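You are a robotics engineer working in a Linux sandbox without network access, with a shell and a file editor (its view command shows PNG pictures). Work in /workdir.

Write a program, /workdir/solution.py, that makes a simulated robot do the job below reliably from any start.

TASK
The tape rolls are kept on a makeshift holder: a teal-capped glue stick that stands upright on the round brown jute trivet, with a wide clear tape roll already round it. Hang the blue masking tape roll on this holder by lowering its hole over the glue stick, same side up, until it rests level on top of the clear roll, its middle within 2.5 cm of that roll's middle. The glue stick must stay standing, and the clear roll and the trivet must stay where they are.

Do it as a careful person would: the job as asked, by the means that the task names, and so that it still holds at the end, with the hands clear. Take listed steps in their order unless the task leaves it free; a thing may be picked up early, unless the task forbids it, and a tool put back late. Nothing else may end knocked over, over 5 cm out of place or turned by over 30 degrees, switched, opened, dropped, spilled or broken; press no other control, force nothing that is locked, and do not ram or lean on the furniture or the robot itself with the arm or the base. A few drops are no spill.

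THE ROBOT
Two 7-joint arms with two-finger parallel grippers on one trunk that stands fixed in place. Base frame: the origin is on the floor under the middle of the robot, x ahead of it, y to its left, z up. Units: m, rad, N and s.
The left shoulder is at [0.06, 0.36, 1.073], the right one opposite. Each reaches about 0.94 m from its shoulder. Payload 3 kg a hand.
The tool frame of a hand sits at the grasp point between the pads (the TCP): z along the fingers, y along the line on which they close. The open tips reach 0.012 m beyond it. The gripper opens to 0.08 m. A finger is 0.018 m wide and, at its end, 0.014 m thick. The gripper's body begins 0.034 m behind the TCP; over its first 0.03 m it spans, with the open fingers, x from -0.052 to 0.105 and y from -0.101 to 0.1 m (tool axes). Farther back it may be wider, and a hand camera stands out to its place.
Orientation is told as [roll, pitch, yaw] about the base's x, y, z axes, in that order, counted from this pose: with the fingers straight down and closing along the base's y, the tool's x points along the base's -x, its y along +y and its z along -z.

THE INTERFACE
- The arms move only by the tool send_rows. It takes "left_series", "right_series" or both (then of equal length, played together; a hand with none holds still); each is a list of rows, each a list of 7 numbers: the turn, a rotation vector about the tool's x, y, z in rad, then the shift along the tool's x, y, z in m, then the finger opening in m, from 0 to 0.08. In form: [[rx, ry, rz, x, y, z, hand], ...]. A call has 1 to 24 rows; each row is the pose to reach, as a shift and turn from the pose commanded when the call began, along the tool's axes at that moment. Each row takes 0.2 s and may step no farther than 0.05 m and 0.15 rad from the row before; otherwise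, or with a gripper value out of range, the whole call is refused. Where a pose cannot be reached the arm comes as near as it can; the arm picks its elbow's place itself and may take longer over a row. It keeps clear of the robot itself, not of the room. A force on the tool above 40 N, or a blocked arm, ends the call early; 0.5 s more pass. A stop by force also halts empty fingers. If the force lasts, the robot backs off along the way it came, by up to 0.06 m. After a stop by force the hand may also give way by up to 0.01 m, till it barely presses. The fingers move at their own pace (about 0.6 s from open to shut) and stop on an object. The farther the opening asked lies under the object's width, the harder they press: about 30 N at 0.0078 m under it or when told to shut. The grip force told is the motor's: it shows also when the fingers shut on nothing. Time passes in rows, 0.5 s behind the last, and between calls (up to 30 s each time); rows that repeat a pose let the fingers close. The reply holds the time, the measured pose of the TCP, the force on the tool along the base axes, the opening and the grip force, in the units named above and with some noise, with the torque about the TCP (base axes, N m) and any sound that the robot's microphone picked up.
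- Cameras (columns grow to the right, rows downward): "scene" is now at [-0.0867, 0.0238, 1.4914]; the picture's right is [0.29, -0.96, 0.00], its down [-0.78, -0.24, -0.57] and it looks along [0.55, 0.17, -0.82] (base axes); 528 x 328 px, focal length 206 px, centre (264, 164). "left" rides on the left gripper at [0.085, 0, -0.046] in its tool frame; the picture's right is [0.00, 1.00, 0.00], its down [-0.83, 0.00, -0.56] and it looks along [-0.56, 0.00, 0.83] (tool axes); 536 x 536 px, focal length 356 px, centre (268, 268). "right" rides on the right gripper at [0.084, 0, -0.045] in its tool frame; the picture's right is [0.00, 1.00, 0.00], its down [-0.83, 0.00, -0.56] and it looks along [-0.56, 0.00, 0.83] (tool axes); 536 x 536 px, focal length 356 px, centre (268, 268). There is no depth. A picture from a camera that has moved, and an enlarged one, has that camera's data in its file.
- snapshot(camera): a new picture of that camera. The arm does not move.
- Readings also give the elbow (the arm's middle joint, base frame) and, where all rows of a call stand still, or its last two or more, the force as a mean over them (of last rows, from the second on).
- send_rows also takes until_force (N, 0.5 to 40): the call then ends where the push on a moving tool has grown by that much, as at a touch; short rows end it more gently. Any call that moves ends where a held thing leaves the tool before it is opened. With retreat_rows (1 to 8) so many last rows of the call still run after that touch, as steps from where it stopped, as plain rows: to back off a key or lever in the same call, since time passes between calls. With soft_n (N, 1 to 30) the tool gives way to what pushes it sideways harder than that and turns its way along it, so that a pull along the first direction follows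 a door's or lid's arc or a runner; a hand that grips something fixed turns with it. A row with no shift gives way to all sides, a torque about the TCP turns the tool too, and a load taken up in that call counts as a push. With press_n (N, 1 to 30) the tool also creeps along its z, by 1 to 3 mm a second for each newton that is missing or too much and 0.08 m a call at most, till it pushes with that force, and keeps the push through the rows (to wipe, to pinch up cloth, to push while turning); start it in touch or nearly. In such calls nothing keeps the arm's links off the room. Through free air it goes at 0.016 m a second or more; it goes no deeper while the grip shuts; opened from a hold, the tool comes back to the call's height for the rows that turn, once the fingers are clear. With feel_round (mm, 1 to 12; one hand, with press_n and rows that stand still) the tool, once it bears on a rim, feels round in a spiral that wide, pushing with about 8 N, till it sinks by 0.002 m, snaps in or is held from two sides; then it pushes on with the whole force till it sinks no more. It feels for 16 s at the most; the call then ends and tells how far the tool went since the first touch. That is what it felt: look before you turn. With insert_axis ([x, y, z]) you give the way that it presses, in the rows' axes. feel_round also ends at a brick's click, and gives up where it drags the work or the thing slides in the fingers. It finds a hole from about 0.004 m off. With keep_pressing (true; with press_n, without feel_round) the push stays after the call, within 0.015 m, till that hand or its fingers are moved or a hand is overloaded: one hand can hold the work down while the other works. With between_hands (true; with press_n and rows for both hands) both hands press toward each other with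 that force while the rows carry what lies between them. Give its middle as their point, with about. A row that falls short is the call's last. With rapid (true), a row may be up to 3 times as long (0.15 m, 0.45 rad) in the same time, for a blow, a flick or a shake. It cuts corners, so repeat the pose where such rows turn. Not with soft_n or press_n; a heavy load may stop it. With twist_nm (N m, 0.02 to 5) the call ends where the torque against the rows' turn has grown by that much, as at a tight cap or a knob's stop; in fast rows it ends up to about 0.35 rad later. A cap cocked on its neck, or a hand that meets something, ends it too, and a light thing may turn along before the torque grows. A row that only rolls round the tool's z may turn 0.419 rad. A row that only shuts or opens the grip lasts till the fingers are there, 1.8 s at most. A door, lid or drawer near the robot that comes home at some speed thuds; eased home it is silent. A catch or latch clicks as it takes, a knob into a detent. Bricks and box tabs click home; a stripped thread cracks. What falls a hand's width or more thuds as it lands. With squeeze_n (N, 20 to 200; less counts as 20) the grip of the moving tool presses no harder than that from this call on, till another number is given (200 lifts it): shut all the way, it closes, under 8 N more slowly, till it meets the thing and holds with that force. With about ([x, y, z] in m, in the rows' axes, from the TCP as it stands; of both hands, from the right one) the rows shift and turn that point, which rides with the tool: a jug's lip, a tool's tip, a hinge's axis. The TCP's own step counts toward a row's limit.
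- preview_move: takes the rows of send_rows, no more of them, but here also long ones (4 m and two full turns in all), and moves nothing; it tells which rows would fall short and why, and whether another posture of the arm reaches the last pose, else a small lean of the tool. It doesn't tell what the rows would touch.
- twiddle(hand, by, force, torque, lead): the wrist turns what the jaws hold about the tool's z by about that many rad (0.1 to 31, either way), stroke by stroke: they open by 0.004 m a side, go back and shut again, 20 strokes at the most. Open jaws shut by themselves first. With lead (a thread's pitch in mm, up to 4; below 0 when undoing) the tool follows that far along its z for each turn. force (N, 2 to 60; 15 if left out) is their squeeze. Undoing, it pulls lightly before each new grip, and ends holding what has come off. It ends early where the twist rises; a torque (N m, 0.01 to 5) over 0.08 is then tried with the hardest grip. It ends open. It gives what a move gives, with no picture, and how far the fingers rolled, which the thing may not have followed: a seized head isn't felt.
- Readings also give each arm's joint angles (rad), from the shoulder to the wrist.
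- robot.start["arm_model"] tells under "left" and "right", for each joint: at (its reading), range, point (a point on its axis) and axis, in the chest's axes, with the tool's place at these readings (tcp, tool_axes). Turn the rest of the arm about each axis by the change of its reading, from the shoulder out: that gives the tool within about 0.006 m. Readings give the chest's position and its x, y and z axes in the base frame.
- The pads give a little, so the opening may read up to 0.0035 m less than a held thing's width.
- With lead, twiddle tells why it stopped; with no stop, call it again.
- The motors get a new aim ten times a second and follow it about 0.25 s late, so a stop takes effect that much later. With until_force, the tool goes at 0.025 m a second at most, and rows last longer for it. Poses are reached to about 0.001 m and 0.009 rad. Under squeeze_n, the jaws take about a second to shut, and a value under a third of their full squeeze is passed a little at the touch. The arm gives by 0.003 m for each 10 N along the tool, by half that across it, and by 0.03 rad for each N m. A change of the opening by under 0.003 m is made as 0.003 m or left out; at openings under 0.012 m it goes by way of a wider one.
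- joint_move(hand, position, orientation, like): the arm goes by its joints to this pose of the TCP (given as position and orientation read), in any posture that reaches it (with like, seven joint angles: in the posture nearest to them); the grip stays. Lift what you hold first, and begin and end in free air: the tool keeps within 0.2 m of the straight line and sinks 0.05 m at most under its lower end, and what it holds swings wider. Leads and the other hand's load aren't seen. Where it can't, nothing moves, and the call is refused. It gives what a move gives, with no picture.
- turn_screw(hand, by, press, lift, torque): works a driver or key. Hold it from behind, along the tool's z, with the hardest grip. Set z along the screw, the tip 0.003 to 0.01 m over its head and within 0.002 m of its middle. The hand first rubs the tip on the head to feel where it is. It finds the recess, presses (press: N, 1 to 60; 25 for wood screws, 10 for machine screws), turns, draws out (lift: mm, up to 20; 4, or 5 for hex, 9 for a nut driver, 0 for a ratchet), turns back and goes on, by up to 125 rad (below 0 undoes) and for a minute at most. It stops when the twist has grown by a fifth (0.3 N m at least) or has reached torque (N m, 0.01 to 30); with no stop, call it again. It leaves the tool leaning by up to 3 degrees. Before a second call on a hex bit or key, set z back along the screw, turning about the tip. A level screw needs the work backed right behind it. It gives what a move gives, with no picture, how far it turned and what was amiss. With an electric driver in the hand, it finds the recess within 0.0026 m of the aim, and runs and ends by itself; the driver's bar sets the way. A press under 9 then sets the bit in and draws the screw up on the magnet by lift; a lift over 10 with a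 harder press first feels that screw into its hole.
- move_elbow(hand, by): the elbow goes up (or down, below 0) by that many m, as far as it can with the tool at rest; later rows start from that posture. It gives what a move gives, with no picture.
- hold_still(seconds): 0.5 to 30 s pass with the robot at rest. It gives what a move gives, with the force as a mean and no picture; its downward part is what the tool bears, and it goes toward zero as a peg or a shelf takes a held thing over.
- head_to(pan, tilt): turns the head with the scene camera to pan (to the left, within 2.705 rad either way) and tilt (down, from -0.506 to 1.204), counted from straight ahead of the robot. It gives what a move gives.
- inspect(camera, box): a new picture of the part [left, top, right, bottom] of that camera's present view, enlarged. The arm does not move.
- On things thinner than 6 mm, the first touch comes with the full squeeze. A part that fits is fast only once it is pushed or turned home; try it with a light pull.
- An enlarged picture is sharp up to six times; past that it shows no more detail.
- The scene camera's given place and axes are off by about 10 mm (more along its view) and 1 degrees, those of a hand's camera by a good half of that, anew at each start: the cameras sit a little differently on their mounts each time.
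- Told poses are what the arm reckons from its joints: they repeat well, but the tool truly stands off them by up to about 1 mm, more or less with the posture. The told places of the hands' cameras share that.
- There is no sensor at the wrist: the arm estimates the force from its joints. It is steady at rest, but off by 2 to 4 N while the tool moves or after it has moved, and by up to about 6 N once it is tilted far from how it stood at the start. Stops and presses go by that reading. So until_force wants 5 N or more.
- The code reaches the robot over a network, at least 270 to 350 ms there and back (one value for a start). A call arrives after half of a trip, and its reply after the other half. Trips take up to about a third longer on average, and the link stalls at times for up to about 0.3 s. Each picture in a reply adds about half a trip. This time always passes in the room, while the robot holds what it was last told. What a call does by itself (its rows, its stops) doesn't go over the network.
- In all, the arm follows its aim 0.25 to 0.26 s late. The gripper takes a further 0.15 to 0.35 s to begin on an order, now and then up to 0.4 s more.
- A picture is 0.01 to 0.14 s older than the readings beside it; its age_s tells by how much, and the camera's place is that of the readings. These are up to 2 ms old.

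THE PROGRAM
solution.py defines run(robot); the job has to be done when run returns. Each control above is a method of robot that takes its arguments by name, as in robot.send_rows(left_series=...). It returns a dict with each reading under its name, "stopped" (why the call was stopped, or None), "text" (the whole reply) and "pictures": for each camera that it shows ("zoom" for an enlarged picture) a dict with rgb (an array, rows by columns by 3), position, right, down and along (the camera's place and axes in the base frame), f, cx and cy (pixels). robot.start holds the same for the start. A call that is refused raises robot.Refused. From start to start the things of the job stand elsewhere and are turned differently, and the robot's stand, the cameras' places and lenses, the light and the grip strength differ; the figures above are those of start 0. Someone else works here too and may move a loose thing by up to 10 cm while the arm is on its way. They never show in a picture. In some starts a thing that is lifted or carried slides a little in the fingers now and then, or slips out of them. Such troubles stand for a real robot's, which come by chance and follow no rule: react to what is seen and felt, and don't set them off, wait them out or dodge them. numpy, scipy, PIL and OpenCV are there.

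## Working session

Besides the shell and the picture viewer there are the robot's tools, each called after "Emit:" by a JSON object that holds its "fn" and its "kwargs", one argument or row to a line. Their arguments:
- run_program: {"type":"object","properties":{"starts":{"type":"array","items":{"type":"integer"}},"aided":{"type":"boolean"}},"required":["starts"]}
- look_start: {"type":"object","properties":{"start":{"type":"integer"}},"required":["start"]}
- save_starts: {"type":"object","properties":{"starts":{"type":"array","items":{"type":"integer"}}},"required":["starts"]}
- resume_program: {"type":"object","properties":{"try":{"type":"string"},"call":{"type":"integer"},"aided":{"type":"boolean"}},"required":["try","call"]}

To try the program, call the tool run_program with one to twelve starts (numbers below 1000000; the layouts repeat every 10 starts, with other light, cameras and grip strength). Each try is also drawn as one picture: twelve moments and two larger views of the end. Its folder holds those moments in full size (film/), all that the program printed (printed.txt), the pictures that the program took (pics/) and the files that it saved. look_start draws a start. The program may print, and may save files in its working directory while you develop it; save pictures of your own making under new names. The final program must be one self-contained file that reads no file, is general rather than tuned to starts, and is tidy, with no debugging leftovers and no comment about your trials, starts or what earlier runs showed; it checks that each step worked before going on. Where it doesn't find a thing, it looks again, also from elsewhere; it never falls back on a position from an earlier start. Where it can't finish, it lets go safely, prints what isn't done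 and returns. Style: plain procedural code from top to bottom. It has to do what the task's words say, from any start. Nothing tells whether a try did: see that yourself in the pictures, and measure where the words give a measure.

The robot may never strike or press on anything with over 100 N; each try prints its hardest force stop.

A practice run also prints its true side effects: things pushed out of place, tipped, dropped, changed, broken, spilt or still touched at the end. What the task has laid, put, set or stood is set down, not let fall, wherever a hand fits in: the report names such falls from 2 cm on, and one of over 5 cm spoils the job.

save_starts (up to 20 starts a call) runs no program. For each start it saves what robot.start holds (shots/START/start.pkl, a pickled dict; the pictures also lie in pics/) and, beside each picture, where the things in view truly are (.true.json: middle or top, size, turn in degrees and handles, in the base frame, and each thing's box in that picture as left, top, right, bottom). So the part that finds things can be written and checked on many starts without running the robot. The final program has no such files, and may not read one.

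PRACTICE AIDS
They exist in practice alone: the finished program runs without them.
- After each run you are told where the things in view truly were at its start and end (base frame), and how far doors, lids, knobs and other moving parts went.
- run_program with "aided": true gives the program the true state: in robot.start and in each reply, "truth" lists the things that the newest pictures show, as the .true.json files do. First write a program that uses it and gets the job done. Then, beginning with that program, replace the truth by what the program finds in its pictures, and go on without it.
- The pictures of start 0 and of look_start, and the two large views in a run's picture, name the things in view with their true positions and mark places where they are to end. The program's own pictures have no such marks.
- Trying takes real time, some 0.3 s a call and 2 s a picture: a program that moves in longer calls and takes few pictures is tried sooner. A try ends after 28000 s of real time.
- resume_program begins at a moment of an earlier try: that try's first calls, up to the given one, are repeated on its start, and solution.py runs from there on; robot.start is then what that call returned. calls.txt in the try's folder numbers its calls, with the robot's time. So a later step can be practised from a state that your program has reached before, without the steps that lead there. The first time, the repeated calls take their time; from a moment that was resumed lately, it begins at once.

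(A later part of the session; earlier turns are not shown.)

View /tmp/z.png

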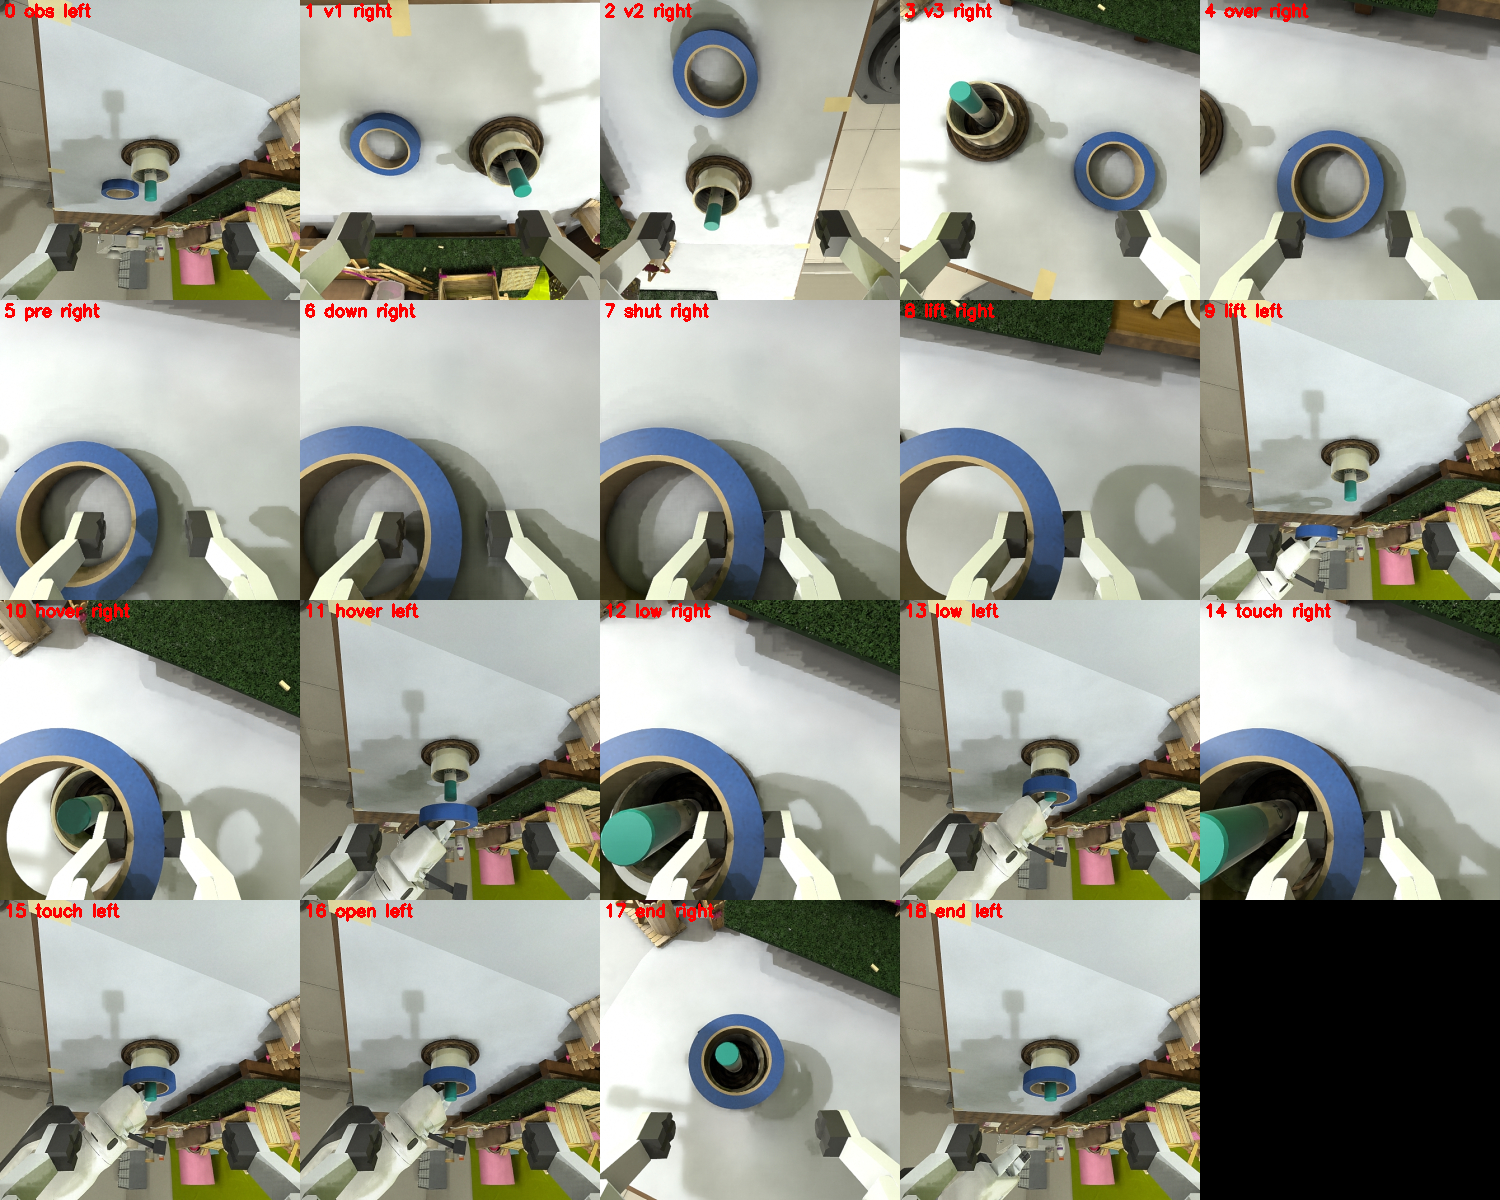

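Emit:
{"fn": "run_program", "kwargs": {
  "starts": [1,2,3,4,5,6,7,8,9,10,11,12],
  "aided": true
}}

```text
start 1: the program ran to its end; ended at 54 s after 35 calls; force stops 0; side effects: none; picture: runs/004_start1/film.png
truly, at the start (base frame, m): masking tape middle [0.882, -0.151, 0.772], turned 151.0 degrees; wide tape roll middle [0.83, 0.05, 0.79], turned -90.0 degrees; glue stick cap middle [0.83, 0.05, 0.849], turned -90.0 degrees; glue stick middle [0.83, 0.05, 0.808], turned -90.0 degrees; round jute trivet middle [0.83, 0.05, 0.763], turned -90.0 degrees; pen stand with a star middle [1.009, 0.292, 0.802], turned -114.0 degrees
truly, at the end (base frame, m): masking tape middle [0.828, 0.043, 0.825], turned 164.0 degrees; wide tape roll middle [0.83, 0.05, 0.79], turned -90.0 degrees; glue stick cap middle [0.83, 0.05, 0.849], turned -90.0 degrees; glue stick middle [0.83, 0.05, 0.808], turned -90.0 degrees; round jute trivet middle [0.83, 0.05, 0.763], turned -90.0 degrees; wood chip middle [1.01, -0.07, 0.838], turned -115.0 degrees; pen stand with a star middle [1.009, 0.292, 0.802], turned -114.0 degrees; green turf mat middle [1.128, -0.037, 0.833], turned -90.0 degrees; striped stick panel middle [1.145, -0.012, 0.93], turned -86.0 degrees; stick house frame middle [1.145, -0.012, 0.915], turned -86.0 degrees; square stick pot middle [1.074, 0.188, 0.783], turned -133.0 degrees; braided stick pot middle [1.104, 0.343, 0.887], turned -90.0 degrees; craft stick middle [1.11, -0.164, 0.842], turned -132.0 degrees; skewer panel middle [1.147, 0.107, 0.84], turned -83.0 degrees; craft stick middle [1.135, -0.138, 0.838], turned -131.0 degrees; craft stick middle [1.102, -0.241, 0.838], turned -81.0 degrees
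truly, parts that move: bead box lid turns from 0 (shut) to 150 (open) degrees: -0 at the start, -0 to -0 on the way, -0 at the end
21, 0.119, -2.011]
    over right [0.882, -0.151, 0.772] 0
move right t 21.7 err [-0.     -0.0008  0.0008] [ 0.003 -0.    -0.001] stop None w 0.045 0.1 F [-2.4, 4.4, -2.2] q [-0.007, 1.134, 0.178, 1.189, -1.176, 0.096, -2.11]
    pre right [0.882, -0.151, 0.772] 0
move right t 25.7 err [ 0.0004  0.0008 -0.0007] [-0.009 -0.     0.   ] stop None w 0.045 0.1 F [-2.7, 3.0, -1.5] q [0.012, 1.244, 0.15, 1.091, -1.183, 0.063, -2.093]
    down right [0.882, -0.151, 0.772] 0
grip 0.019 39.4
    shut right [0.882, -0.152, 0.773] 0
move right t 31.0 err [-0.0007 -0.0005  0.0003] [ 0.002  0.006 -0.002] stop None w 0.019 40.2 F [-1.8, 2.2, -4.6] q [-0.077, 0.958, 0.283, 1.325, -1.105, 0.169, -2.22]
    lift right [0.882, -0.152, 0.898] 1
    lift left [0.882, -0.152, 0.897] 1
move right t 35.4 err [ 0.0006  0.0002 -0.0013] [ 0.009 -0.     0.006] stop None w 0.019 40.0 F [-1.3, 2.2, -1.5] q [0.126, 1.054, 0.386, 1.192, -1.084, 0.25, -2.332]
    hover right [0.83, 0.043, 0.896] 1
    hover left [0.83, 0.042, 0.896] 1
corr [-0.00066964  0.00105006 -0.        ]
move right t 37.8 err [0.     0.0007 0.0001] [-0.007 -0.005 -0.006] stop None w 0.019 40.1 F [-1.4, 3.4, -2.0] q [0.119, 1.052, 0.398, 1.196, -1.075, 0.253, -2.34]
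move right t 39.9 err [ 0.0001 -0.0005  0.0003] [0.    0.002 0.001] stop None w 0.019 40.0 F [-1.3, 2.5, -1.6] q [0.145, 1.161, 0.36, 1.119, -1.164, 0.208, -2.258]
    low right [0.829, 0.042, 0.846] 1
    low left [0.829, 0.042, 0.846] 1
move right t 44.2 err [-0.0003  0.0009  0.0063] [-0.007  0.002 -0.006] stop stopped in row 9 (right hand): the force on the tool changed by as much as was asked; the commanded pose now lies on the row's line, as far along as the tool got w 0.0189 40.2 F [-2.1, 2.9, 1.0] q [0.161, 1.206, 0.34, 1.08, -1.169, 0.19, -2.246]
   extra ["stopped in row 9 (right hand): the force on the tool changed by as much as was asked; the commanded pose now lies on the row's line, as far along as the tool got"]
    touch right [0.829, 0.043, 0.826] 0
    touch left [0.829, 0.043, 0.826] 0
open 0.0269
    open left [0.828, 0.043, 0.825] 0
move right t 50.2 err [-0.0003 -0.0006  0.    ] [ 0.001  0.001 -0.001] stop None w 0.0269 0.1 F [-2.0, 2.6, -1.1] q [0.112, 1.059, 0.41, 1.192, -1.117, 0.257, -2.314]
move right t 52.2 err [-0.0002  0.     -0.0002] [ 0.003 -0.002  0.001] stop None w 0.0797 0.0 F [-1.9, 2.5, -0.5] q [0.124, 0.777, 0.372, 1.504, -1.182, 0.234, -2.124]
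    end right [0.828, 0.043, 0.825] 0
    end left [0.828, 0.043, 0.825] 0

start 2: the program ran to its end; ended at 82 s after 61 calls; force stops 0; side effects: none; picture: runs/004_start2/film.png
truly, at the start (base frame, m): masking tape middle [0.802, -0.114, 0.772], turned 129.0 degrees; wide tape roll middle [0.78, 0.1, 0.79], turned -90.0 degrees; glue stick cap middle [0.78, 0.1, 0.849], turned -90.0 degrees; glue stick middle [0.78, 0.1, 0.808], turned -90.0 degrees; round jute trivet middle [0.78, 0.1, 0.763], turned -90.0 degrees; white tape liner middle [0.985, -0.293, 0.832], its own corners [[0.991, -0.269, 0.831], [0.949, -0.342, 0.829], [0.968, -0.327, 0.831], [1.027, -0.255, 0.838]], 100% lying open; pen stand with a star middle [0.959, 0.342, 0.802], turned -114.0 degrees; white tape liner middle [1.021, -0.26, 0.835], its own corners [[0.991, -0.222, 0.835], [1.041, -0.301, 0.83], [1.05, -0.296, 0.834], [1.015, -0.235, 0.84]], 100% lying open; wood chip middle [0.96, -0.02, 0.838], turned -115.0 degrees; white tape liner middle [1.037, -0.218, 0.839], its own corners [[1.036, -0.184, 0.838], [1.02, -0.246, 0.837], [1.042, -0.229, 0.838], [1.042, -0.182, 0.838]], 100% lying open
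truly, at the end (base frame, m): masking tape middle [0.78, 0.093, 0.825], turned 80.0 degrees; wide tape roll middle [0.78, 0.1, 0.79], turned -90.0 degrees; glue stick cap middle [0.78, 0.1, 0.849], turned -90.0 degrees; glue stick middle [0.78, 0.1, 0.808], turned -90.0 degrees; round jute trivet middle [0.78, 0.1, 0.763], turned -90.0 degrees; wood chip middle [0.96, -0.02, 0.838], turned -115.0 degrees; pen stand with a star middle [0.959, 0.342, 0.802], turned -114.0 degrees; green turf mat middle [1.078, 0.013, 0.833], turned -90.0 degrees; striped stick panel middle [1.095, 0.038, 0.93], turned -86.0 degrees; stick house frame middle [1.095, 0.038, 0.915], turned -86.0 degrees; craft stick middle [1.06, -0.114, 0.842], turned -132.0 degrees; square stick pot middle [1.024, 0.238, 0.783], turned -133.0 degrees; braided stick pot middle [1.054, 0.393, 0.887], turned -90.0 degrees; skewer panel middle [1.097, 0.157, 0.84], turned -83.0 degrees; craft stick middle [1.085, -0.088, 0.838], turned -131.0 degrees; craft stick middle [1.052, -0.191, 0.838], turned -81.0 degrees
truly, parts that move: bead box lid turns from 0 (shut) to 150 (open) degrees: -0 at the start, -0 to -0 on the way, -0 at the end
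635, -1.651, 0.024, -1.524]
    over right [0.808, -0.133, 0.772] 0
move right t 51.5 err [ 0.0002 -0.      0.001 ] [-0.003  0.008 -0.003] stop None w 0.0446 0.1 F [1.6, 2.9, 1.4] q [0.086, 0.953, 0.044, 1.395, -1.815, -0.007, -1.379]
    pre right [0.808, -0.133, 0.772] 0
move right t 54.6 err [-0.0002 -0.     -0.0007] [-0.003 -0.002 -0.004] stop None w 0.0446 0.1 F [0.3, 1.5, 0.6] q [0.072, 1.051, 0.072, 1.314, -1.932, 0.012, -1.283]
    down right [0.808, -0.133, 0.772] 0
grip 0.0192 36.1
    shut right [0.808, -0.134, 0.773] 0
move right t 59.9 err [-0.0007  0.0012 -0.0003] [ 0.002 -0.003 -0.001] stop None w 0.0192 35.5 F [2.1, 0.9, -1.4] q [0.002, 0.764, 0.154, 1.592, -1.391, 0.049, -1.854]
    lift right [0.807, -0.133, 0.898] 0
    lift left [0.807, -0.133, 0.898] 0
move right t 64.3 err [ 0.0005 -0.0006 -0.0012] [ 0.009 -0.     0.008] stop None w 0.019 36.5 F [0.8, 0.5, -0.7] q [0.168, 0.998, 0.398, 1.29, -1.194, 0.227, -2.227]
    hover right [0.78, 0.092, 0.896] 1
    hover left [0.78, 0.092, 0.897] 1
corr [-0.00011739  0.00101886 -0.        ]
move right t 66.5 err [-0.0005 -0.0002  0.0003] [-0.002  0.004  0.001] stop None w 0.019 36.0 F [1.5, 1.2, -0.8] q [0.168, 0.995, 0.396, 1.293, -1.196, 0.218, -2.218]
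move right t 68.5 err [ 0.0001  0.0003 -0.0001] [-0.005 -0.005 -0.003] stop None w 0.019 36.3 F [1.1, 1.7, 1.2] q [0.209, 1.098, 0.337, 1.216, -1.234, 0.175, -2.164]
    low right [0.78, 0.093, 0.846] 0
    low left [0.78, 0.093, 0.846] 0
move right t 72.6 err [-0.0006  0.0003  0.0054] [-0.01  -0.    -0.006] stop stopped in row 9 (right hand): the force on the tool changed by as much as was asked; the commanded pose now lies on the row's line, as far along as the tool got w 0.019 36.0 F [1.8, 1.4, 0.9] q [0.234, 1.138, 0.3, 1.183, -1.258, 0.147, -2.122]
   extra ["stopped in row 9 (right hand): the force on the tool changed by as much as was asked; the commanded pose now lies on the row's line, as far along as the tool got"]
    touch right [0.779, 0.094, 0.826] 0
    touch left [0.779, 0.093, 0.826] 0
open 0.027
    open left [0.78, 0.093, 0.825] 0
move right t 78.2 err [-0.0001 -0.0005 -0.0005] [-0.002  0.     0.   ] stop None w 0.027 0.0 F [1.4, 2.3, 1.0] q [0.178, 0.998, 0.38, 1.29, -1.187, 0.213, -2.217]
move right t 80.2 err [-0.0003  0.0012  0.0002] [ 0.001  0.002 -0.001] stop None w 0.0798 0.1 F [2.2, 2.2, 0.7] q [0.201, 0.724, 0.349, 1.58, -1.253, 0.201, -2.033]
    end right [0.78, 0.093, 0.825] 0
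    end left [0.78, 0.093, 0.825] 0

start 3: the program ran to its end; ended at 51 s after 39 calls; force stops 0; side effects: none; picture: runs/004_start3/film.png
truly, at the start (base frame, m): masking tape middle [0.769, -0.158, 0.772], turned -131.0 degrees; wide tape roll middle [0.73, 0.05, 0.79], turned -90.0 degrees; white tape liner middle [0.935, -0.343, 0.832], its own corners [[0.941, -0.319, 0.831], [0.899, -0.392, 0.829], [0.918, -0.377, 0.831], [0.977, -0.305, 0.838]], 100% lying open; glue stick cap middle [0.73, 0.05, 0.849], turned -90.0 degrees; white tape liner middle [0.971, -0.31, 0.835], its own corners [[0.941, -0.272, 0.835], [0.991, -0.351, 0.83], [1.0, -0.346, 0.834], [0.964, -0.285, 0.84]], 100% lying open; glue stick middle [0.73, 0.05, 0.808], turned -90.0 degrees; white tape liner middle [0.987, -0.268, 0.839], its own corners [[0.986, -0.234, 0.838], [0.97, -0.296, 0.837], [0.992, -0.279, 0.838], [0.992, -0.232, 0.838]], 100% lying open; white tape liner middle [0.988, -0.344, 0.831], its own corners [[0.984, -0.336, 0.831], [0.966, -0.362, 0.831], [1.015, -0.342, 0.832], [1.016, -0.332, 0.83]], 100% lying open; craft stick middle [0.995, -0.291, 0.831], turned -40.0 degrees; bead middle [0.987, -0.387, 0.835], turned -140.0 degrees; craft stick middle [1.002, -0.241, 0.838], turned -81.0 degrees; craft stick middle [1.005, -0.252, 0.84], turned -168.0 degrees; bead box lid middle [1.006, -0.381, 0.857], turned to -0.0 degrees (shut 0.0, open 150.0); round jute trivet middle [0.73, 0.05, 0.763], turned -90.0 degrees; bead middle [1.01, -0.354, 0.835], turned -140.0 degrees; clear bead box middle [1.006, -0.381, 0.842], turned -140.0 degrees
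truly, at the end (base frame, m): masking tape middle [0.729, 0.043, 0.825], turned -118.0 degrees; wide tape roll middle [0.73, 0.05, 0.79], turned -90.0 degrees; glue stick cap middle [0.73, 0.05, 0.849], turned -90.0 degrees; glue stick middle [0.73, 0.05, 0.808], turned -90.0 degrees; round jute trivet middle [0.73, 0.05, 0.763], turned -90.0 degrees; wood chip middle [0.91, -0.07, 0.838], turned -115.0 degrees; pen stand with a star middle [0.909, 0.292, 0.802], turned -114.0 degrees; green turf mat middle [1.028, -0.037, 0.833], turned -90.0 degrees; striped stick panel middle [1.045, -0.012, 0.93], turned -86.0 degrees; stick house frame middle [1.045, -0.012, 0.915], turned -86.0 degrees; craft stick middle [1.01, -0.164, 0.842], turned -132.0 degrees; square stick pot middle [0.974, 0.188, 0.783], turned -133.0 degrees; braided stick pot middle [1.004, 0.343, 0.887], turned -90.0 degrees; skewer panel middle [1.047, 0.107, 0.84], turned -83.0 degrees; craft stick middle [1.035, -0.138, 0.838], turned -131.0 degrees; craft stick middle [1.002, -0.241, 0.838], turned -81.0 degrees
truly, parts that move: bead box lid turns from 0 (shut) to 150 (open) degrees: -0 at the start, -0 to -0 on the way, -0 at the end
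43, -0.963]
    over right [0.707, -0.143, 0.772] 0
move right t 23.2 err [0.0005 0.0003 0.0008] [ 0.003 -0.003  0.007] stop None w 0.045 0.1 F [-0.8, -0.5, 0.3] q [-0.133, 0.737, 0.337, 1.78, -2.438, 0.173, -0.904]
    pre right [0.707, -0.143, 0.772] 0
move right t 26.2 err [-0.0005  0.0004  0.0004] [ 0.002  0.002 -0.   ] stop None w 0.045 0.1 F [-0.4, 2.5, 2.1] q [-0.161, 0.833, 0.377, 1.752, -2.529, 0.243, -0.853]
    down right [0.707, -0.143, 0.772] 0
grip 0.0178 29.0
    shut right [0.708, -0.143, 0.773] 0
move right t 31.5 err [-0.0001 -0.0005 -0.0005] [0.004 0.002 0.001] stop None w 0.0178 29.1 F [0.2, 0.6, -1.2] q [-0.028, 0.546, 0.188, 1.843, -2.178, 0.044, -1.07]
    lift right [0.708, -0.144, 0.898] 0
    lift left [0.708, -0.144, 0.898] 0
move right t 35.3 err [-0.0002 -0.0007  0.0015] [0.    0.004 0.001] stop None w 0.0178 28.6 F [-1.4, 0.5, -2.1] q [0.239, 0.766, 0.161, 1.588, -1.408, 0.04, -1.852]
    hover right [0.731, 0.042, 0.899] 0
    hover left [0.731, 0.043, 0.899] 0
corr [-1.25259838e-03  2.24435466e-05 -0.00000000e+00]
move right t 37.4 err [-0.0005  0.0017 -0.0001] [-0.002 -0.006  0.   ] stop None w 0.0178 28.6 F [-0.1, -0.4, -0.7] q [0.23, 0.768, 0.178, 1.593, -1.384, 0.049, -1.881]
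move right t 39.5 err [ 0.0009 -0.0006  0.0004] [0.003 0.004 0.004] stop None w 0.0178 29.0 F [-0.7, 0.2, -0.8] q [0.326, 0.878, 0.044, 1.477, -1.634, -0.016, -1.574]
    low right [0.731, 0.042, 0.845] 0
    low left [0.73, 0.042, 0.845] 0
move right t 43.2 err [ 0.0007 -0.0001  0.0053] [-0.009  0.007 -0.007] stop stopped in row 9 (right hand): the force on the tool changed by as much as was asked; the commanded pose now lies on the row's line, as far along as the tool got w 0.0178 29.3 F [0.6, 0.3, -0.7] q [0.332, 0.929, 0.038, 1.419, -1.766, -0.023, -1.431]
   extra ["stopped in row 9 (right hand): the force on the tool changed by as much as was asked; the commanded pose now lies on the row's line, as far along as the tool got"]
    touch right [0.73, 0.043, 0.826] 1
    touch left [0.73, 0.043, 0.826] 1
open 0.026
    open left [0.729, 0.043, 0.825] 0
move right t 48.7 err [-0.0004  0.0004 -0.    ] [ 0.     0.    -0.002] stop None w 0.026 0.1 F [1.3, 1.1, -1.3] q [0.251, 0.77, 0.145, 1.59, -1.395, 0.026, -1.85]
move right t 50.1 err [ 0.0007 -0.0003 -0.0006] [0.01  0.001 0.007] stop None w 0.0795 0.1 F [0.6, 1.1, -0.5] q [0.298, 0.529, 0.136, 1.824, -1.445, 0.052, -1.74]
    end right [0.729, 0.043, 0.825] 0
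    end left [0.729, 0.043, 0.825] 0

start 4: the program ran to its end; ended at 49 s after 35 calls; force stops 0; side effects: none; picture: runs/004_start4/film.png
truly, at the start (base frame, m): masking tape middle [0.764, -0.144, 0.772], turned 74.0 degrees; wide tape roll middle [0.78, 0.1, 0.79], turned -90.0 degrees; glue stick cap middle [0.78, 0.1, 0.849], turned -90.0 degrees; glue stick middle [0.78, 0.1, 0.808], turned -90.0 degrees; round jute trivet middle [0.78, 0.1, 0.763], turned -90.0 degrees; white tape liner middle [0.985, -0.293, 0.832], its own corners [[0.991, -0.269, 0.831], [0.949, -0.342, 0.829], [0.968, -0.327, 0.831], [1.027, -0.255, 0.838]], 100% lying open; white tape liner middle [1.021, -0.26, 0.835], its own corners [[0.991, -0.222, 0.835], [1.041, -0.301, 0.83], [1.05, -0.296, 0.834], [1.015, -0.235, 0.84]], 100% lying open
truly, at the end (base frame, m): masking tape middle [0.781, 0.092, 0.825], turned 92.0 degrees; wide tape roll middle [0.78, 0.1, 0.79], turned -90.0 degrees; glue stick cap middle [0.78, 0.1, 0.849], turned -90.0 degrees; glue stick middle [0.78, 0.1, 0.808], turned -90.0 degrees; round jute trivet middle [0.78, 0.1, 0.763], turned -90.0 degrees; wood chip middle [0.96, -0.02, 0.838], turned -115.0 degrees; pen stand with a star middle [0.959, 0.342, 0.802], turned -114.0 degrees; green turf mat middle [1.078, 0.013, 0.833], turned -90.0 degrees; striped stick panel middle [1.095, 0.038, 0.93], turned -86.0 degrees; stick house frame middle [1.095, 0.038, 0.915], turned -86.0 degrees; craft stick middle [1.06, -0.114, 0.842], turned -132.0 degrees; square stick pot middle [1.024, 0.238, 0.783], turned -133.0 degrees; braided stick pot middle [1.054, 0.393, 0.887], turned -90.0 degrees; skewer panel middle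 [1.097, 0.157, 0.84], turned -83.0 degrees; craft stick middle [1.085, -0.088, 0.838], turned -131.0 degrees; craft stick middle [1.052, -0.191, 0.838], turned -81.0 degrees
truly, parts that move: bead box lid turns from 0 (shut) to 150 (open) degrees: -0 at the start, -0 to -0 on the way, -0 at the end
-1.178]
    over right [0.764, -0.144, 0.772] 0
move right t 19.8 err [-0.0002 -0.0003 -0.0012] [ 0.003 -0.005  0.001] stop None w 0.045 0.0 F [-0.5, 1.3, 0.1] q [-0.037, 0.852, 0.204, 1.567, -2.171, 0.086, -1.117]
    pre right [0.764, -0.144, 0.772] 0
move right t 22.8 err [0.0001 0.0004 0.0001] [-0.007 -0.001 -0.007] stop None w 0.045 0.1 F [0.3, 1.7, 0.9] q [-0.077, 0.946, 0.269, 1.515, -2.292, 0.133, -1.045]
    down right [0.764, -0.144, 0.772] 0
grip 0.0189 40.9
    shut right [0.765, -0.145, 0.773] 0
move right t 27.8 err [-0.0007 -0.0006 -0.0001] [-0.001  0.004 -0.004] stop None w 0.0183 41.4 F [0.7, 0.7, -1.4] q [0.063, 0.66, 0.052, 1.691, -1.791, -0.016, -1.408]
    lift right [0.764, -0.145, 0.897] 0
    lift left [0.764, -0.145, 0.897] 0
move right t 32.2 err [-0.0003  0.0004 -0.    ] [ 0.007 -0.     0.008] stop None w 0.0183 41.2 F [-0.6, 1.4, -1.2] q [0.175, 0.991, 0.386, 1.295, -1.178, 0.218, -2.232]
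    hover right [0.78, 0.093, 0.896] 1
    hover left [0.78, 0.093, 0.897] 1
corr [-1.17392688e-04  1.88597667e-05 -0.00000000e+00]
move right t 34.4 err [-0.0005  0.0004 -0.0005] [-0.004  0.004  0.003] stop None w 0.0183 41.3 F [0.0, 1.5, -0.1] q [0.175, 0.993, 0.384, 1.297, -1.18, 0.209, -2.225]
move right t 36.5 err [-0.0006  0.0005  0.0005] [-0.002  0.004 -0.006] stop None w 0.0183 41.2 F [-0.7, 0.9, 0.8] q [0.229, 1.086, 0.302, 1.223, -1.236, 0.159, -2.135]
    low right [0.781, 0.092, 0.845] 0
    low left [0.781, 0.092, 0.845] 0
move right t 40.2 err [ 0.     -0.0004  0.0063] [-0.005 -0.003 -0.006] stop stopped in row 9 (right hand): the force on the tool changed by as much as was asked; the commanded pose now lies on the row's line, as far along as the tool got w 0.0183 41.3 F [1.0, 0.3, 1.7] q [0.237, 1.131, 0.29, 1.19, -1.237, 0.147, -2.133]
   extra ["stopped in row 9 (right hand): the force on the tool changed by as much as was asked; the commanded pose now lies on the row's line, as far along as the tool got"]
    touch right [0.781, 0.092, 0.826] 0
    touch left [0.781, 0.092, 0.826] 0
open 0.0263
    open left [0.781, 0.092, 0.825] 0
move right t 45.9 err [-0.0003 -0.0005 -0.0003] [0.    0.    0.001] stop None w 0.0263 0.2 F [0.8, 1.9, -1.5] q [0.18, 0.99, 0.379, 1.299, -1.162, 0.223, -2.238]
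move right t 47.8 err [ 0.     -0.0005 -0.0002] [-0.004  0.006  0.005] stop None w 0.08 0.0 F [0.6, 1.7, -0.4] q [0.197, 0.723, 0.351, 1.583, -1.227, 0.199, -2.063]
    end right [0.781, 0.092, 0.825] 0
    end left [0.781, 0.092, 0.825] 0

start 5: the program ran to its end; ended at 49 s after 35 calls; force stops 0; side effects: none; picture: runs/004_start5/film.png
truly, at the start (base frame, m): masking tape middle [0.717, -0.14, 0.772], turned 138.0 degrees; wide tape roll middle [0.78, 0.1, 0.79], turned -90.0 degrees; glue stick cap middle [0.78, 0.1, 0.849], turned -90.0 degrees; glue stick middle [0.78, 0.1, 0.808], turned -90.0 degrees; round jute trivet middle [0.78, 0.1, 0.763], turned -90.0 degrees; pen stand with a star middle [0.959, 0.342, 0.802], turned -114.0 degrees
truly, at the end (base frame, m): masking tape middle [0.78, 0.092, 0.825], turned 153.0 degrees; wide tape roll middle [0.78, 0.1, 0.79], turned -90.0 degrees; glue stick cap middle [0.78, 0.1, 0.849], turned -90.0 degrees; glue stick middle [0.78, 0.1, 0.808], turned -90.0 degrees; round jute trivet middle [0.78, 0.1, 0.763], turned -90.0 degrees; wood chip middle [0.96, -0.02, 0.838], turned -115.0 degrees; pen stand with a star middle [0.959, 0.342, 0.802], turned -114.0 degrees; green turf mat middle [1.078, 0.013, 0.833], turned -90.0 degrees; striped stick panel middle [1.095, 0.038, 0.93], turned -86.0 degrees; stick house frame middle [1.095, 0.038, 0.915], turned -86.0 degrees; craft stick middle [1.06, -0.114, 0.842], turned -132.0 degrees; square stick pot middle [1.024, 0.238, 0.783], turned -133.0 degrees; braided stick pot middle [1.054, 0.393, 0.887], turned -90.0 degrees; skewer panel middle [1.097, 0.157, 0.84], turned -83.0 degrees; craft stick middle [1.085,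 -0.088, 0.838], turned -131.0 degrees; craft stick middle [1.052, -0.191, 0.838], turned -81.0 degrees
truly, parts that move: bead box lid turns from 0 (shut) to 150 (open) degrees: -0 at the start, -0 to -0 on the way, -0 at the end
1.911, -2.231, 0.126, -1.0]
    over right [0.717, -0.14, 0.772] 0
move right t 19.7 err [0.0001 0.0007 0.0005] [0.007 0.005 0.008] stop None w 0.0451 0.0 F [-2.6, -1.1, -0.2] q [-0.126, 0.759, 0.333, 1.745, -2.412, 0.175, -0.934]
    pre right [0.717, -0.14, 0.772] 0
move right t 22.8 err [-0.0002 -0.0008  0.0001] [-0.002 -0.003 -0.007] stop None w 0.0451 0.1 F [-2.2, -0.7, -0.1] q [-0.145, 0.853, 0.361, 1.707, -2.478, 0.22, -0.897]
    down right [0.717, -0.14, 0.772] 0
grip 0.018 37.7
    shut right [0.718, -0.141, 0.773] 0
move right t 27.8 err [-0.0004 -0.0001 -0.0003] [0.002 0.004 0.003] stop None w 0.018 38.0 F [-1.7, -1.6, -1.9] q [-0.01, 0.569, 0.169, 1.81, -2.129, 0.033, -1.115]
    lift right [0.718, -0.14, 0.898] 0
    lift left [0.718, -0.14, 0.898] 0
move right t 32.3 err [0.001  0.0003 0.0009] [-0.005 -0.001 -0.003] stop None w 0.018 37.8 F [-1.4, -0.8, -2.2] q [0.178, 0.991, 0.38, 1.293, -1.148, 0.215, -2.25]
    hover right [0.781, 0.093, 0.898] 0
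    hover left [0.781, 0.093, 0.898] 0
corr [-1.11739269e-03  1.88597667e-05 -0.00000000e+00]
move right t 34.5 err [-0.0005 -0.0004  0.0001] [-0.003 -0.001 -0.003] stop None w 0.018 37.9 F [-0.5, -0.4, -1.9] q [0.182, 0.984, 0.374, 1.306, -1.157, 0.209, -2.236]
move right t 36.6 err [-0.0002  0.0009  0.0001] [0.    0.006 0.002] stop None w 0.018 38.5 F [-2.9, -1.0, -0.5] q [0.241, 1.084, 0.283, 1.227, -1.22, 0.145, -2.142]
    low right [0.779, 0.093, 0.845] 1
    low left [0.779, 0.093, 0.845] 1
move right t 40.5 err [ 0.0003 -0.0004  0.0057] [-0.009 -0.    -0.004] stop stopped in row 9 (right hand): the force on the tool changed by as much as was asked; the commanded pose now lies on the row's line, as far along as the tool got w 0.018 37.8 F [-1.3, -0.3, 0.1] q [0.25, 1.127, 0.269, 1.194, -1.223, 0.129, -2.133]
   extra ["stopped in row 9 (right hand): the force on the tool changed by as much as was asked; the commanded pose now lies on the row's line, as far along as the tool got"]
    touch right [0.78, 0.092, 0.825] 0
    touch left [0.78, 0.092, 0.825] 0
open 0.0262
    open left [0.78, 0.092, 0.825] 0
move right t 46.4 err [-0.0004 -0.0004 -0.    ] [0. 0. 0.] stop None w 0.0262 0.0 F [-1.1, -1.0, -1.5] q [0.19, 0.986, 0.358, 1.302, -1.154, 0.202, -2.236]
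move right t 48.0 err [0.0001 0.0004 0.0005] [-0.001 -0.006  0.   ] stop None w 0.0799 0.0 F [-1.7, -1.2, -0.1] q [0.208, 0.721, 0.34, 1.583, -1.201, 0.197, -2.08]
    end right [0.78, 0.092, 0.825] 0
    end left [0.78, 0.092, 0.825] 0

start 6: the program ran to its end; ended at 47 s after 35 calls; force stops 0; side effects: none; picture: runs/004_start6/film.png
truly, at the start (base frame, m): masking tape middle [0.704, -0.073, 0.772], turned -116.0 degrees; wide tape roll middle [0.73, 0.15, 0.79], turned -90.0 degrees; glue stick cap middle [0.73, 0.15, 0.849], turned -90.0 degrees; glue stick middle [0.73, 0.15, 0.808], turned -90.0 degrees; round jute trivet middle [0.73, 0.15, 0.763], turned -90.0 degrees; white tape liner middle [0.935, -0.243, 0.832], its own corners [[0.941, -0.219, 0.831], [0.899, -0.292, 0.829], [0.918, -0.277, 0.831], [0.977, -0.205, 0.838]], 100% lying open
truly, at the end (base frame, m): masking tape middle [0.731, 0.143, 0.825], turned -102.0 degrees; wide tape roll middle [0.73, 0.15, 0.79], turned -90.0 degrees; glue stick cap middle [0.73, 0.15, 0.849], turned -90.0 degrees; glue stick middle [0.73, 0.15, 0.808], turned -90.0 degrees; round jute trivet middle [0.73, 0.15, 0.763], turned -90.0 degrees; wood chip middle [0.91, 0.03, 0.838], turned -115.0 degrees; pen stand with a star middle [0.909, 0.392, 0.802], turned -114.0 degrees; green turf mat middle [1.028, 0.063, 0.833], turned -90.0 degrees; striped stick panel middle [1.045, 0.088, 0.93], turned -86.0 degrees; stick house frame middle [1.045, 0.088, 0.915], turned -86.0 degrees; craft stick middle [1.01, -0.064, 0.842], turned -132.0 degrees; square stick pot middle [0.974, 0.288, 0.783], turned -133.0 degrees; braided stick pot middle [1.004, 0.443, 0.887], turned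 -90.0 degrees; skewer panel middle [1.047, 0.207, 0.84], turned -83.0 degrees; craft stick middle [1.035, -0.038, 0.838], turned -131.0 degrees; craft stick middle [1.002, -0.141, 0.838], turned -81.0 degrees
truly, parts that move: bead box lid turns from 0 (shut) to 150 (open) degrees: -0 at the start, -0 to -0 on the way, -0 at the end
8, -2.169, 0.124, -1.061]
    over right [0.704, -0.073, 0.772] 0
move right t 19.3 err [ 0.0001 -0.0005 -0.0011] [ 0.004 -0.     0.001] stop None w 0.045 0.0 F [-1.3, -1.0, 4.0] q [-0.01, 0.789, 0.311, 1.696, -2.346, 0.154, -0.993]
    pre right [0.704, -0.073, 0.772] 0
move right t 22.2 err [ 0.0002 -0.0006  0.0003] [ 0.004 -0.    -0.001] stop None w 0.045 0.1 F [-2.8, -1.1, 3.1] q [-0.035, 0.88, 0.349, 1.658, -2.435, 0.204, -0.946]
    down right [0.704, -0.073, 0.772] 0
grip 0.0176 35.9
    shut right [0.704, -0.074, 0.773] 0
move right t 27.1 err [ 0.0009 -0.0004 -0.0004] [-0.003  0.002  0.003] stop None w 0.0176 35.7 F [-0.9, -2.1, 2.1] q [0.105, 0.599, 0.143, 1.768, -2.044, 0.012, -1.197]
    lift right [0.704, -0.074, 0.897] 0
    lift left [0.704, -0.074, 0.897] 0
move right t 31.6 err [0.0004 0.0003 0.0009] [-0.002 -0.003  0.001] stop None w 0.0176 35.6 F [-1.0, -0.8, 2.6] q [0.26, 0.946, 0.356, 1.36, -1.19, 0.188, -2.187]
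    hover right [0.731, 0.142, 0.898] 0
    hover left [0.73, 0.142, 0.898] 0
corr [ 0.00045553  0.00103275 -0.        ]
move right t 33.6 err [-0.     -0.0001 -0.0004] [-0.002 -0.003 -0.001] stop None w 0.0176 36.2 F [-1.4, -0.9, 2.7] q [0.262, 0.951, 0.354, 1.354, -1.19, 0.188, -2.187]
move right t 35.7 err [-0.0001  0.0002 -0.0005] [0.005 0.002 0.005] stop None w 0.0176 36.0 F [-3.2, -1.4, 1.9] q [0.328, 1.045, 0.255, 1.279, -1.269, 0.124, -2.07]
    low right [0.731, 0.143, 0.844] 0
    low left [0.731, 0.143, 0.844] 0
move right t 39.2 err [ 0.0002 -0.0005  0.0069] [0.002 0.003 0.001] stop stopped in row 8 (right hand): the force on the tool changed by as much as was asked; the commanded pose now lies on the row's line, as far along as the tool got w 0.0176 36.1 F [0.1, -0.7, 4.2] q [0.344, 1.086, 0.229, 1.246, -1.286, 0.106, -2.042]
   extra ["stopped in row 8 (right hand): the force on the tool changed by as much as was asked; the commanded pose now lies on the row's line, as far along as the tool got"]
    touch right [0.731, 0.143, 0.826] 0
    touch left [0.731, 0.143, 0.826] 0
open 0.0256
    open left [0.731, 0.143, 0.825] 0
move right t 44.4 err [-0.0003 -0.0005  0.0002] [0. 0. 0.] stop None w 0.0256 0.0 F [-0.7, -1.3, 4.4] q [0.272, 0.948, 0.335, 1.356, -1.196, 0.178, -2.173]
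move right t 45.9 err [ 0.0006  0.0006 -0.0011] [-0.002 -0.001 -0.004] stop None w 0.0799 0.0 F [-0.6, -2.0, 3.6] q [0.307, 0.684, 0.302, 1.63, -1.265, 0.168, -1.991]
    end right [0.731, 0.143, 0.825] 0
    end left [0.731, 0.143, 0.825] 0

start 7: the program ran to its end; ended at 83 s after 61 calls; force stops 0; side effects: none; picture: runs/004_start7/film.png
truly, at the start (base frame, m): masking tape middle [0.78, -0.127, 0.772], turned 169.0 degrees; wide tape roll middle [0.73, 0.1, 0.79], turned -90.0 degrees; glue stick cap middle [0.73, 0.1, 0.849], turned -90.0 degrees; glue stick middle [0.73, 0.1, 0.808], turned -90.0 degrees; round jute trivet middle [0.73, 0.1, 0.763], turned -90.0 degrees; white tape liner middle [0.935, -0.293, 0.832], its own corners [[0.941, -0.269, 0.831], [0.899, -0.341, 0.829], [0.918, -0.327, 0.831], [0.977, -0.255, 0.838]], 100% lying open
truly, at the end (base frame, m): masking tape middle [0.731, 0.094, 0.825], turned -173.0 degrees; wide tape roll middle [0.73, 0.1, 0.79], turned -90.0 degrees; glue stick cap middle [0.73, 0.1, 0.849], turned -90.0 degrees; glue stick middle [0.73, 0.1, 0.808], turned -90.0 degrees; round jute trivet middle [0.73, 0.1, 0.763], turned -90.0 degrees; wood chip middle [0.91, -0.02, 0.838], turned -115.0 degrees; pen stand with a star middle [0.909, 0.342, 0.802], turned -114.0 degrees; green turf mat middle [1.028, 0.013, 0.833], turned -90.0 degrees; striped stick panel middle [1.045, 0.038, 0.93], turned -85.0 degrees; stick house frame middle [1.045, 0.038, 0.915], turned -85.0 degrees; craft stick middle [1.01, -0.114, 0.842], turned -132.0 degrees; square stick pot middle [0.974, 0.238, 0.783], turned -133.0 degrees; braided stick pot middle [1.003, 0.393, 0.887], turned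 -90.0 degrees; skewer panel middle [1.047, 0.157, 0.84], turned -83.0 degrees; craft stick middle [1.035, -0.088, 0.838], turned -131.0 degrees; craft stick middle [1.002, -0.191, 0.838], turned -81.0 degrees
truly, parts that move: bead box lid turns from 0 (shut) to 150 (open) degrees: -0 at the start, -0 to -0 on the way, -0 at the end
.838, 0.051, -1.368]
    over right [0.789, -0.131, 0.772] 0
move right t 52.5 err [-0.0001 -0.0001  0.0002] [ 0.     0.004 -0.002] stop None w 0.0447 0.0 F [-1.1, 0.6, 0.5] q [0.016, 0.913, 0.15, 1.466, -1.99, 0.049, -1.274]
    pre right [0.789, -0.131, 0.772] 0
move right t 55.7 err [-0.0004 -0.0005 -0.0006] [ 0.012 -0.001  0.006] stop None w 0.0447 0.1 F [-1.4, 0.6, -1.5] q [-0.002, 1.005, 0.187, 1.403, -2.098, 0.086, -1.204]
    down right [0.789, -0.131, 0.772] 0
grip 0.0174 35.9
    shut right [0.79, -0.132, 0.773] 0
move right t 61.0 err [ 0.0005 -0.0005  0.0006] [-0.002 -0.003 -0.006] stop None w 0.0174 36.2 F [-0.2, 0.4, -1.6] q [0.014, 0.724, 0.133, 1.639, -1.511, 0.028, -1.724]
    lift right [0.79, -0.132, 0.899] 0
    lift left [0.79, -0.132, 0.899] 0
move right t 65.5 err [-0.0009 -0.0007  0.0007] [-0.003 -0.     0.003] stop None w 0.0174 35.9 F [-2.2, -0.5, -3.2] q [0.192, 0.859, 0.326, 1.487, -1.349, 0.134, -2.007]
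    hover right [0.73, 0.092, 0.899] 1
    hover left [0.73, 0.092, 0.899] 1
corr [ 0.00011391  0.0010188  -0.        ]
move right t 67.7 err [-0.0002  0.0005  0.0004] [-0.005 -0.     0.001] stop None w 0.0174 35.7 F [-1.5, -1.0, -1.7] q [0.194, 0.864, 0.33, 1.482, -1.346, 0.138, -2.011]
move right t 69.8 err [ 0.0005  0.0001 -0.0003] [-0.002  0.002 -0.005] stop None w 0.0174 36.1 F [-0.6, 0.5, -0.1] q [0.267, 0.962, 0.225, 1.395, -1.473, 0.086, -1.841]
    low right [0.732, 0.094, 0.846] 0
    low left [0.732, 0.094, 0.846] 0
move right t 73.8 err [ 0.     -0.0002  0.005 ] [-0.005  0.006 -0.006] stop stopped in row 9 (right hand): the force on the tool changed by as much as was asked; the commanded pose now lies on the row's line, as far along as the tool got w 0.0174 36.3 F [-1.3, -0.6, 0.6] q [0.295, 1.005, 0.185, 1.353, -1.532, 0.061, -1.763]
   extra ["stopped in row 9 (right hand): the force on the tool changed by as much as was asked; the commanded pose now lies on the row's line, as far along as the tool got"]
    touch right [0.731, 0.094, 0.826] 1
    touch left [0.731, 0.094, 0.826] 1
open 0.0255
    open left [0.731, 0.094, 0.825] 0
move right t 79.5 err [-0.0005  0.      0.0002] [0.001 0.    0.   ] stop None w 0.0255 0.0 F [-1.3, 0.9, -0.8] q [0.211, 0.862, 0.305, 1.48, -1.344, 0.136, -1.997]
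move right t 81.4 err [-0.  0.  0.] [0.005 0.    0.004] stop None w 0.08 0.0 F [-1.1, -0.8, -0.1] q [0.234, 0.607, 0.302, 1.735, -1.388, 0.143, -1.864]
    end right [0.731, 0.094, 0.825] 0
    end left [0.731, 0.094, 0.825] 0

start 8: the program ran to its end; ended at 50 s after 35 calls; force stops 0; side effects: none; picture: runs/004_start8/film.png
truly, at the start (base frame, m): masking tape middle [0.667, -0.102, 0.772], turned -82.0 degrees; wide tape roll middle [0.78, 0.1, 0.79], turned -90.0 degrees; glue stick cap middle [0.78, 0.1, 0.849], turned -90.0 degrees; glue stick middle [0.78, 0.1, 0.808], turned -90.0 degrees; round jute trivet middle [0.78, 0.1, 0.763], turned -90.0 degrees; pen stand with a star middle [0.959, 0.342, 0.802], turned -114.0 degrees
truly, at the end (base frame, m): masking tape middle [0.781, 0.093, 0.825], turned -71.0 degrees; wide tape roll middle [0.78, 0.1, 0.79], turned -90.0 degrees; glue stick cap middle [0.78, 0.1, 0.849], turned -90.0 degrees; glue stick middle [0.78, 0.1, 0.808], turned -90.0 degrees; round jute trivet middle [0.78, 0.1, 0.763], turned -90.0 degrees; wood chip middle [0.96, -0.02, 0.838], turned -115.0 degrees; pen stand with a star middle [0.959, 0.342, 0.802], turned -114.0 degrees; green turf mat middle [1.078, 0.013, 0.833], turned -90.0 degrees; striped stick panel middle [1.095, 0.038, 0.93], turned -86.0 degrees; stick house frame middle [1.095, 0.038, 0.915], turned -86.0 degrees; craft stick middle [1.06, -0.114, 0.842], turned -132.0 degrees; square stick pot middle [1.024, 0.238, 0.783], turned -133.0 degrees; braided stick pot middle [1.054, 0.393, 0.887], turned -90.0 degrees; skewer panel middle [1.097, 0.157, 0.84], turned -83.0 degrees; craft stick middle [1.085, -0.088, 0.838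], turned -131.0 degrees; craft stick middle [1.052, -0.191, 0.838], turned -81.0 degrees
1, -2.377, 0.162, -0.848]
    over right [0.667, -0.102, 0.772] 0
move right t 19.7 err [-0.0005 -0.0004  0.0007] [ 0.007 -0.003  0.003] stop None w 0.045 0.1 F [0.5, -0.4, 0.3] q [-0.08, 0.686, 0.36, 1.871, -2.519, 0.209, -0.817]
    pre right [0.667, -0.102, 0.772] 0
move right t 23.5 err [-0.     -0.0003 -0.001 ] [-0.005 -0.001 -0.006] stop None w 0.045 0.1 F [0.3, 0.4, -0.7] q [-0.108, 0.791, 0.396, 1.834, -2.606, 0.269, -0.771]
    down right [0.667, -0.102, 0.772] 0
grip 0.0192 28.3
    shut right [0.666, -0.104, 0.773] 0
move right t 28.7 err [-0.0005  0.0008  0.0001] [ 0.002  0.007 -0.001] stop None w 0.019 29.1 F [0.3, -0.1, -1.9] q [-0.003, 0.496, 0.251, 1.916, -2.313, 0.073, -0.942]
    lift right [0.666, -0.103, 0.899] 1
    lift left [0.666, -0.103, 0.898] 1
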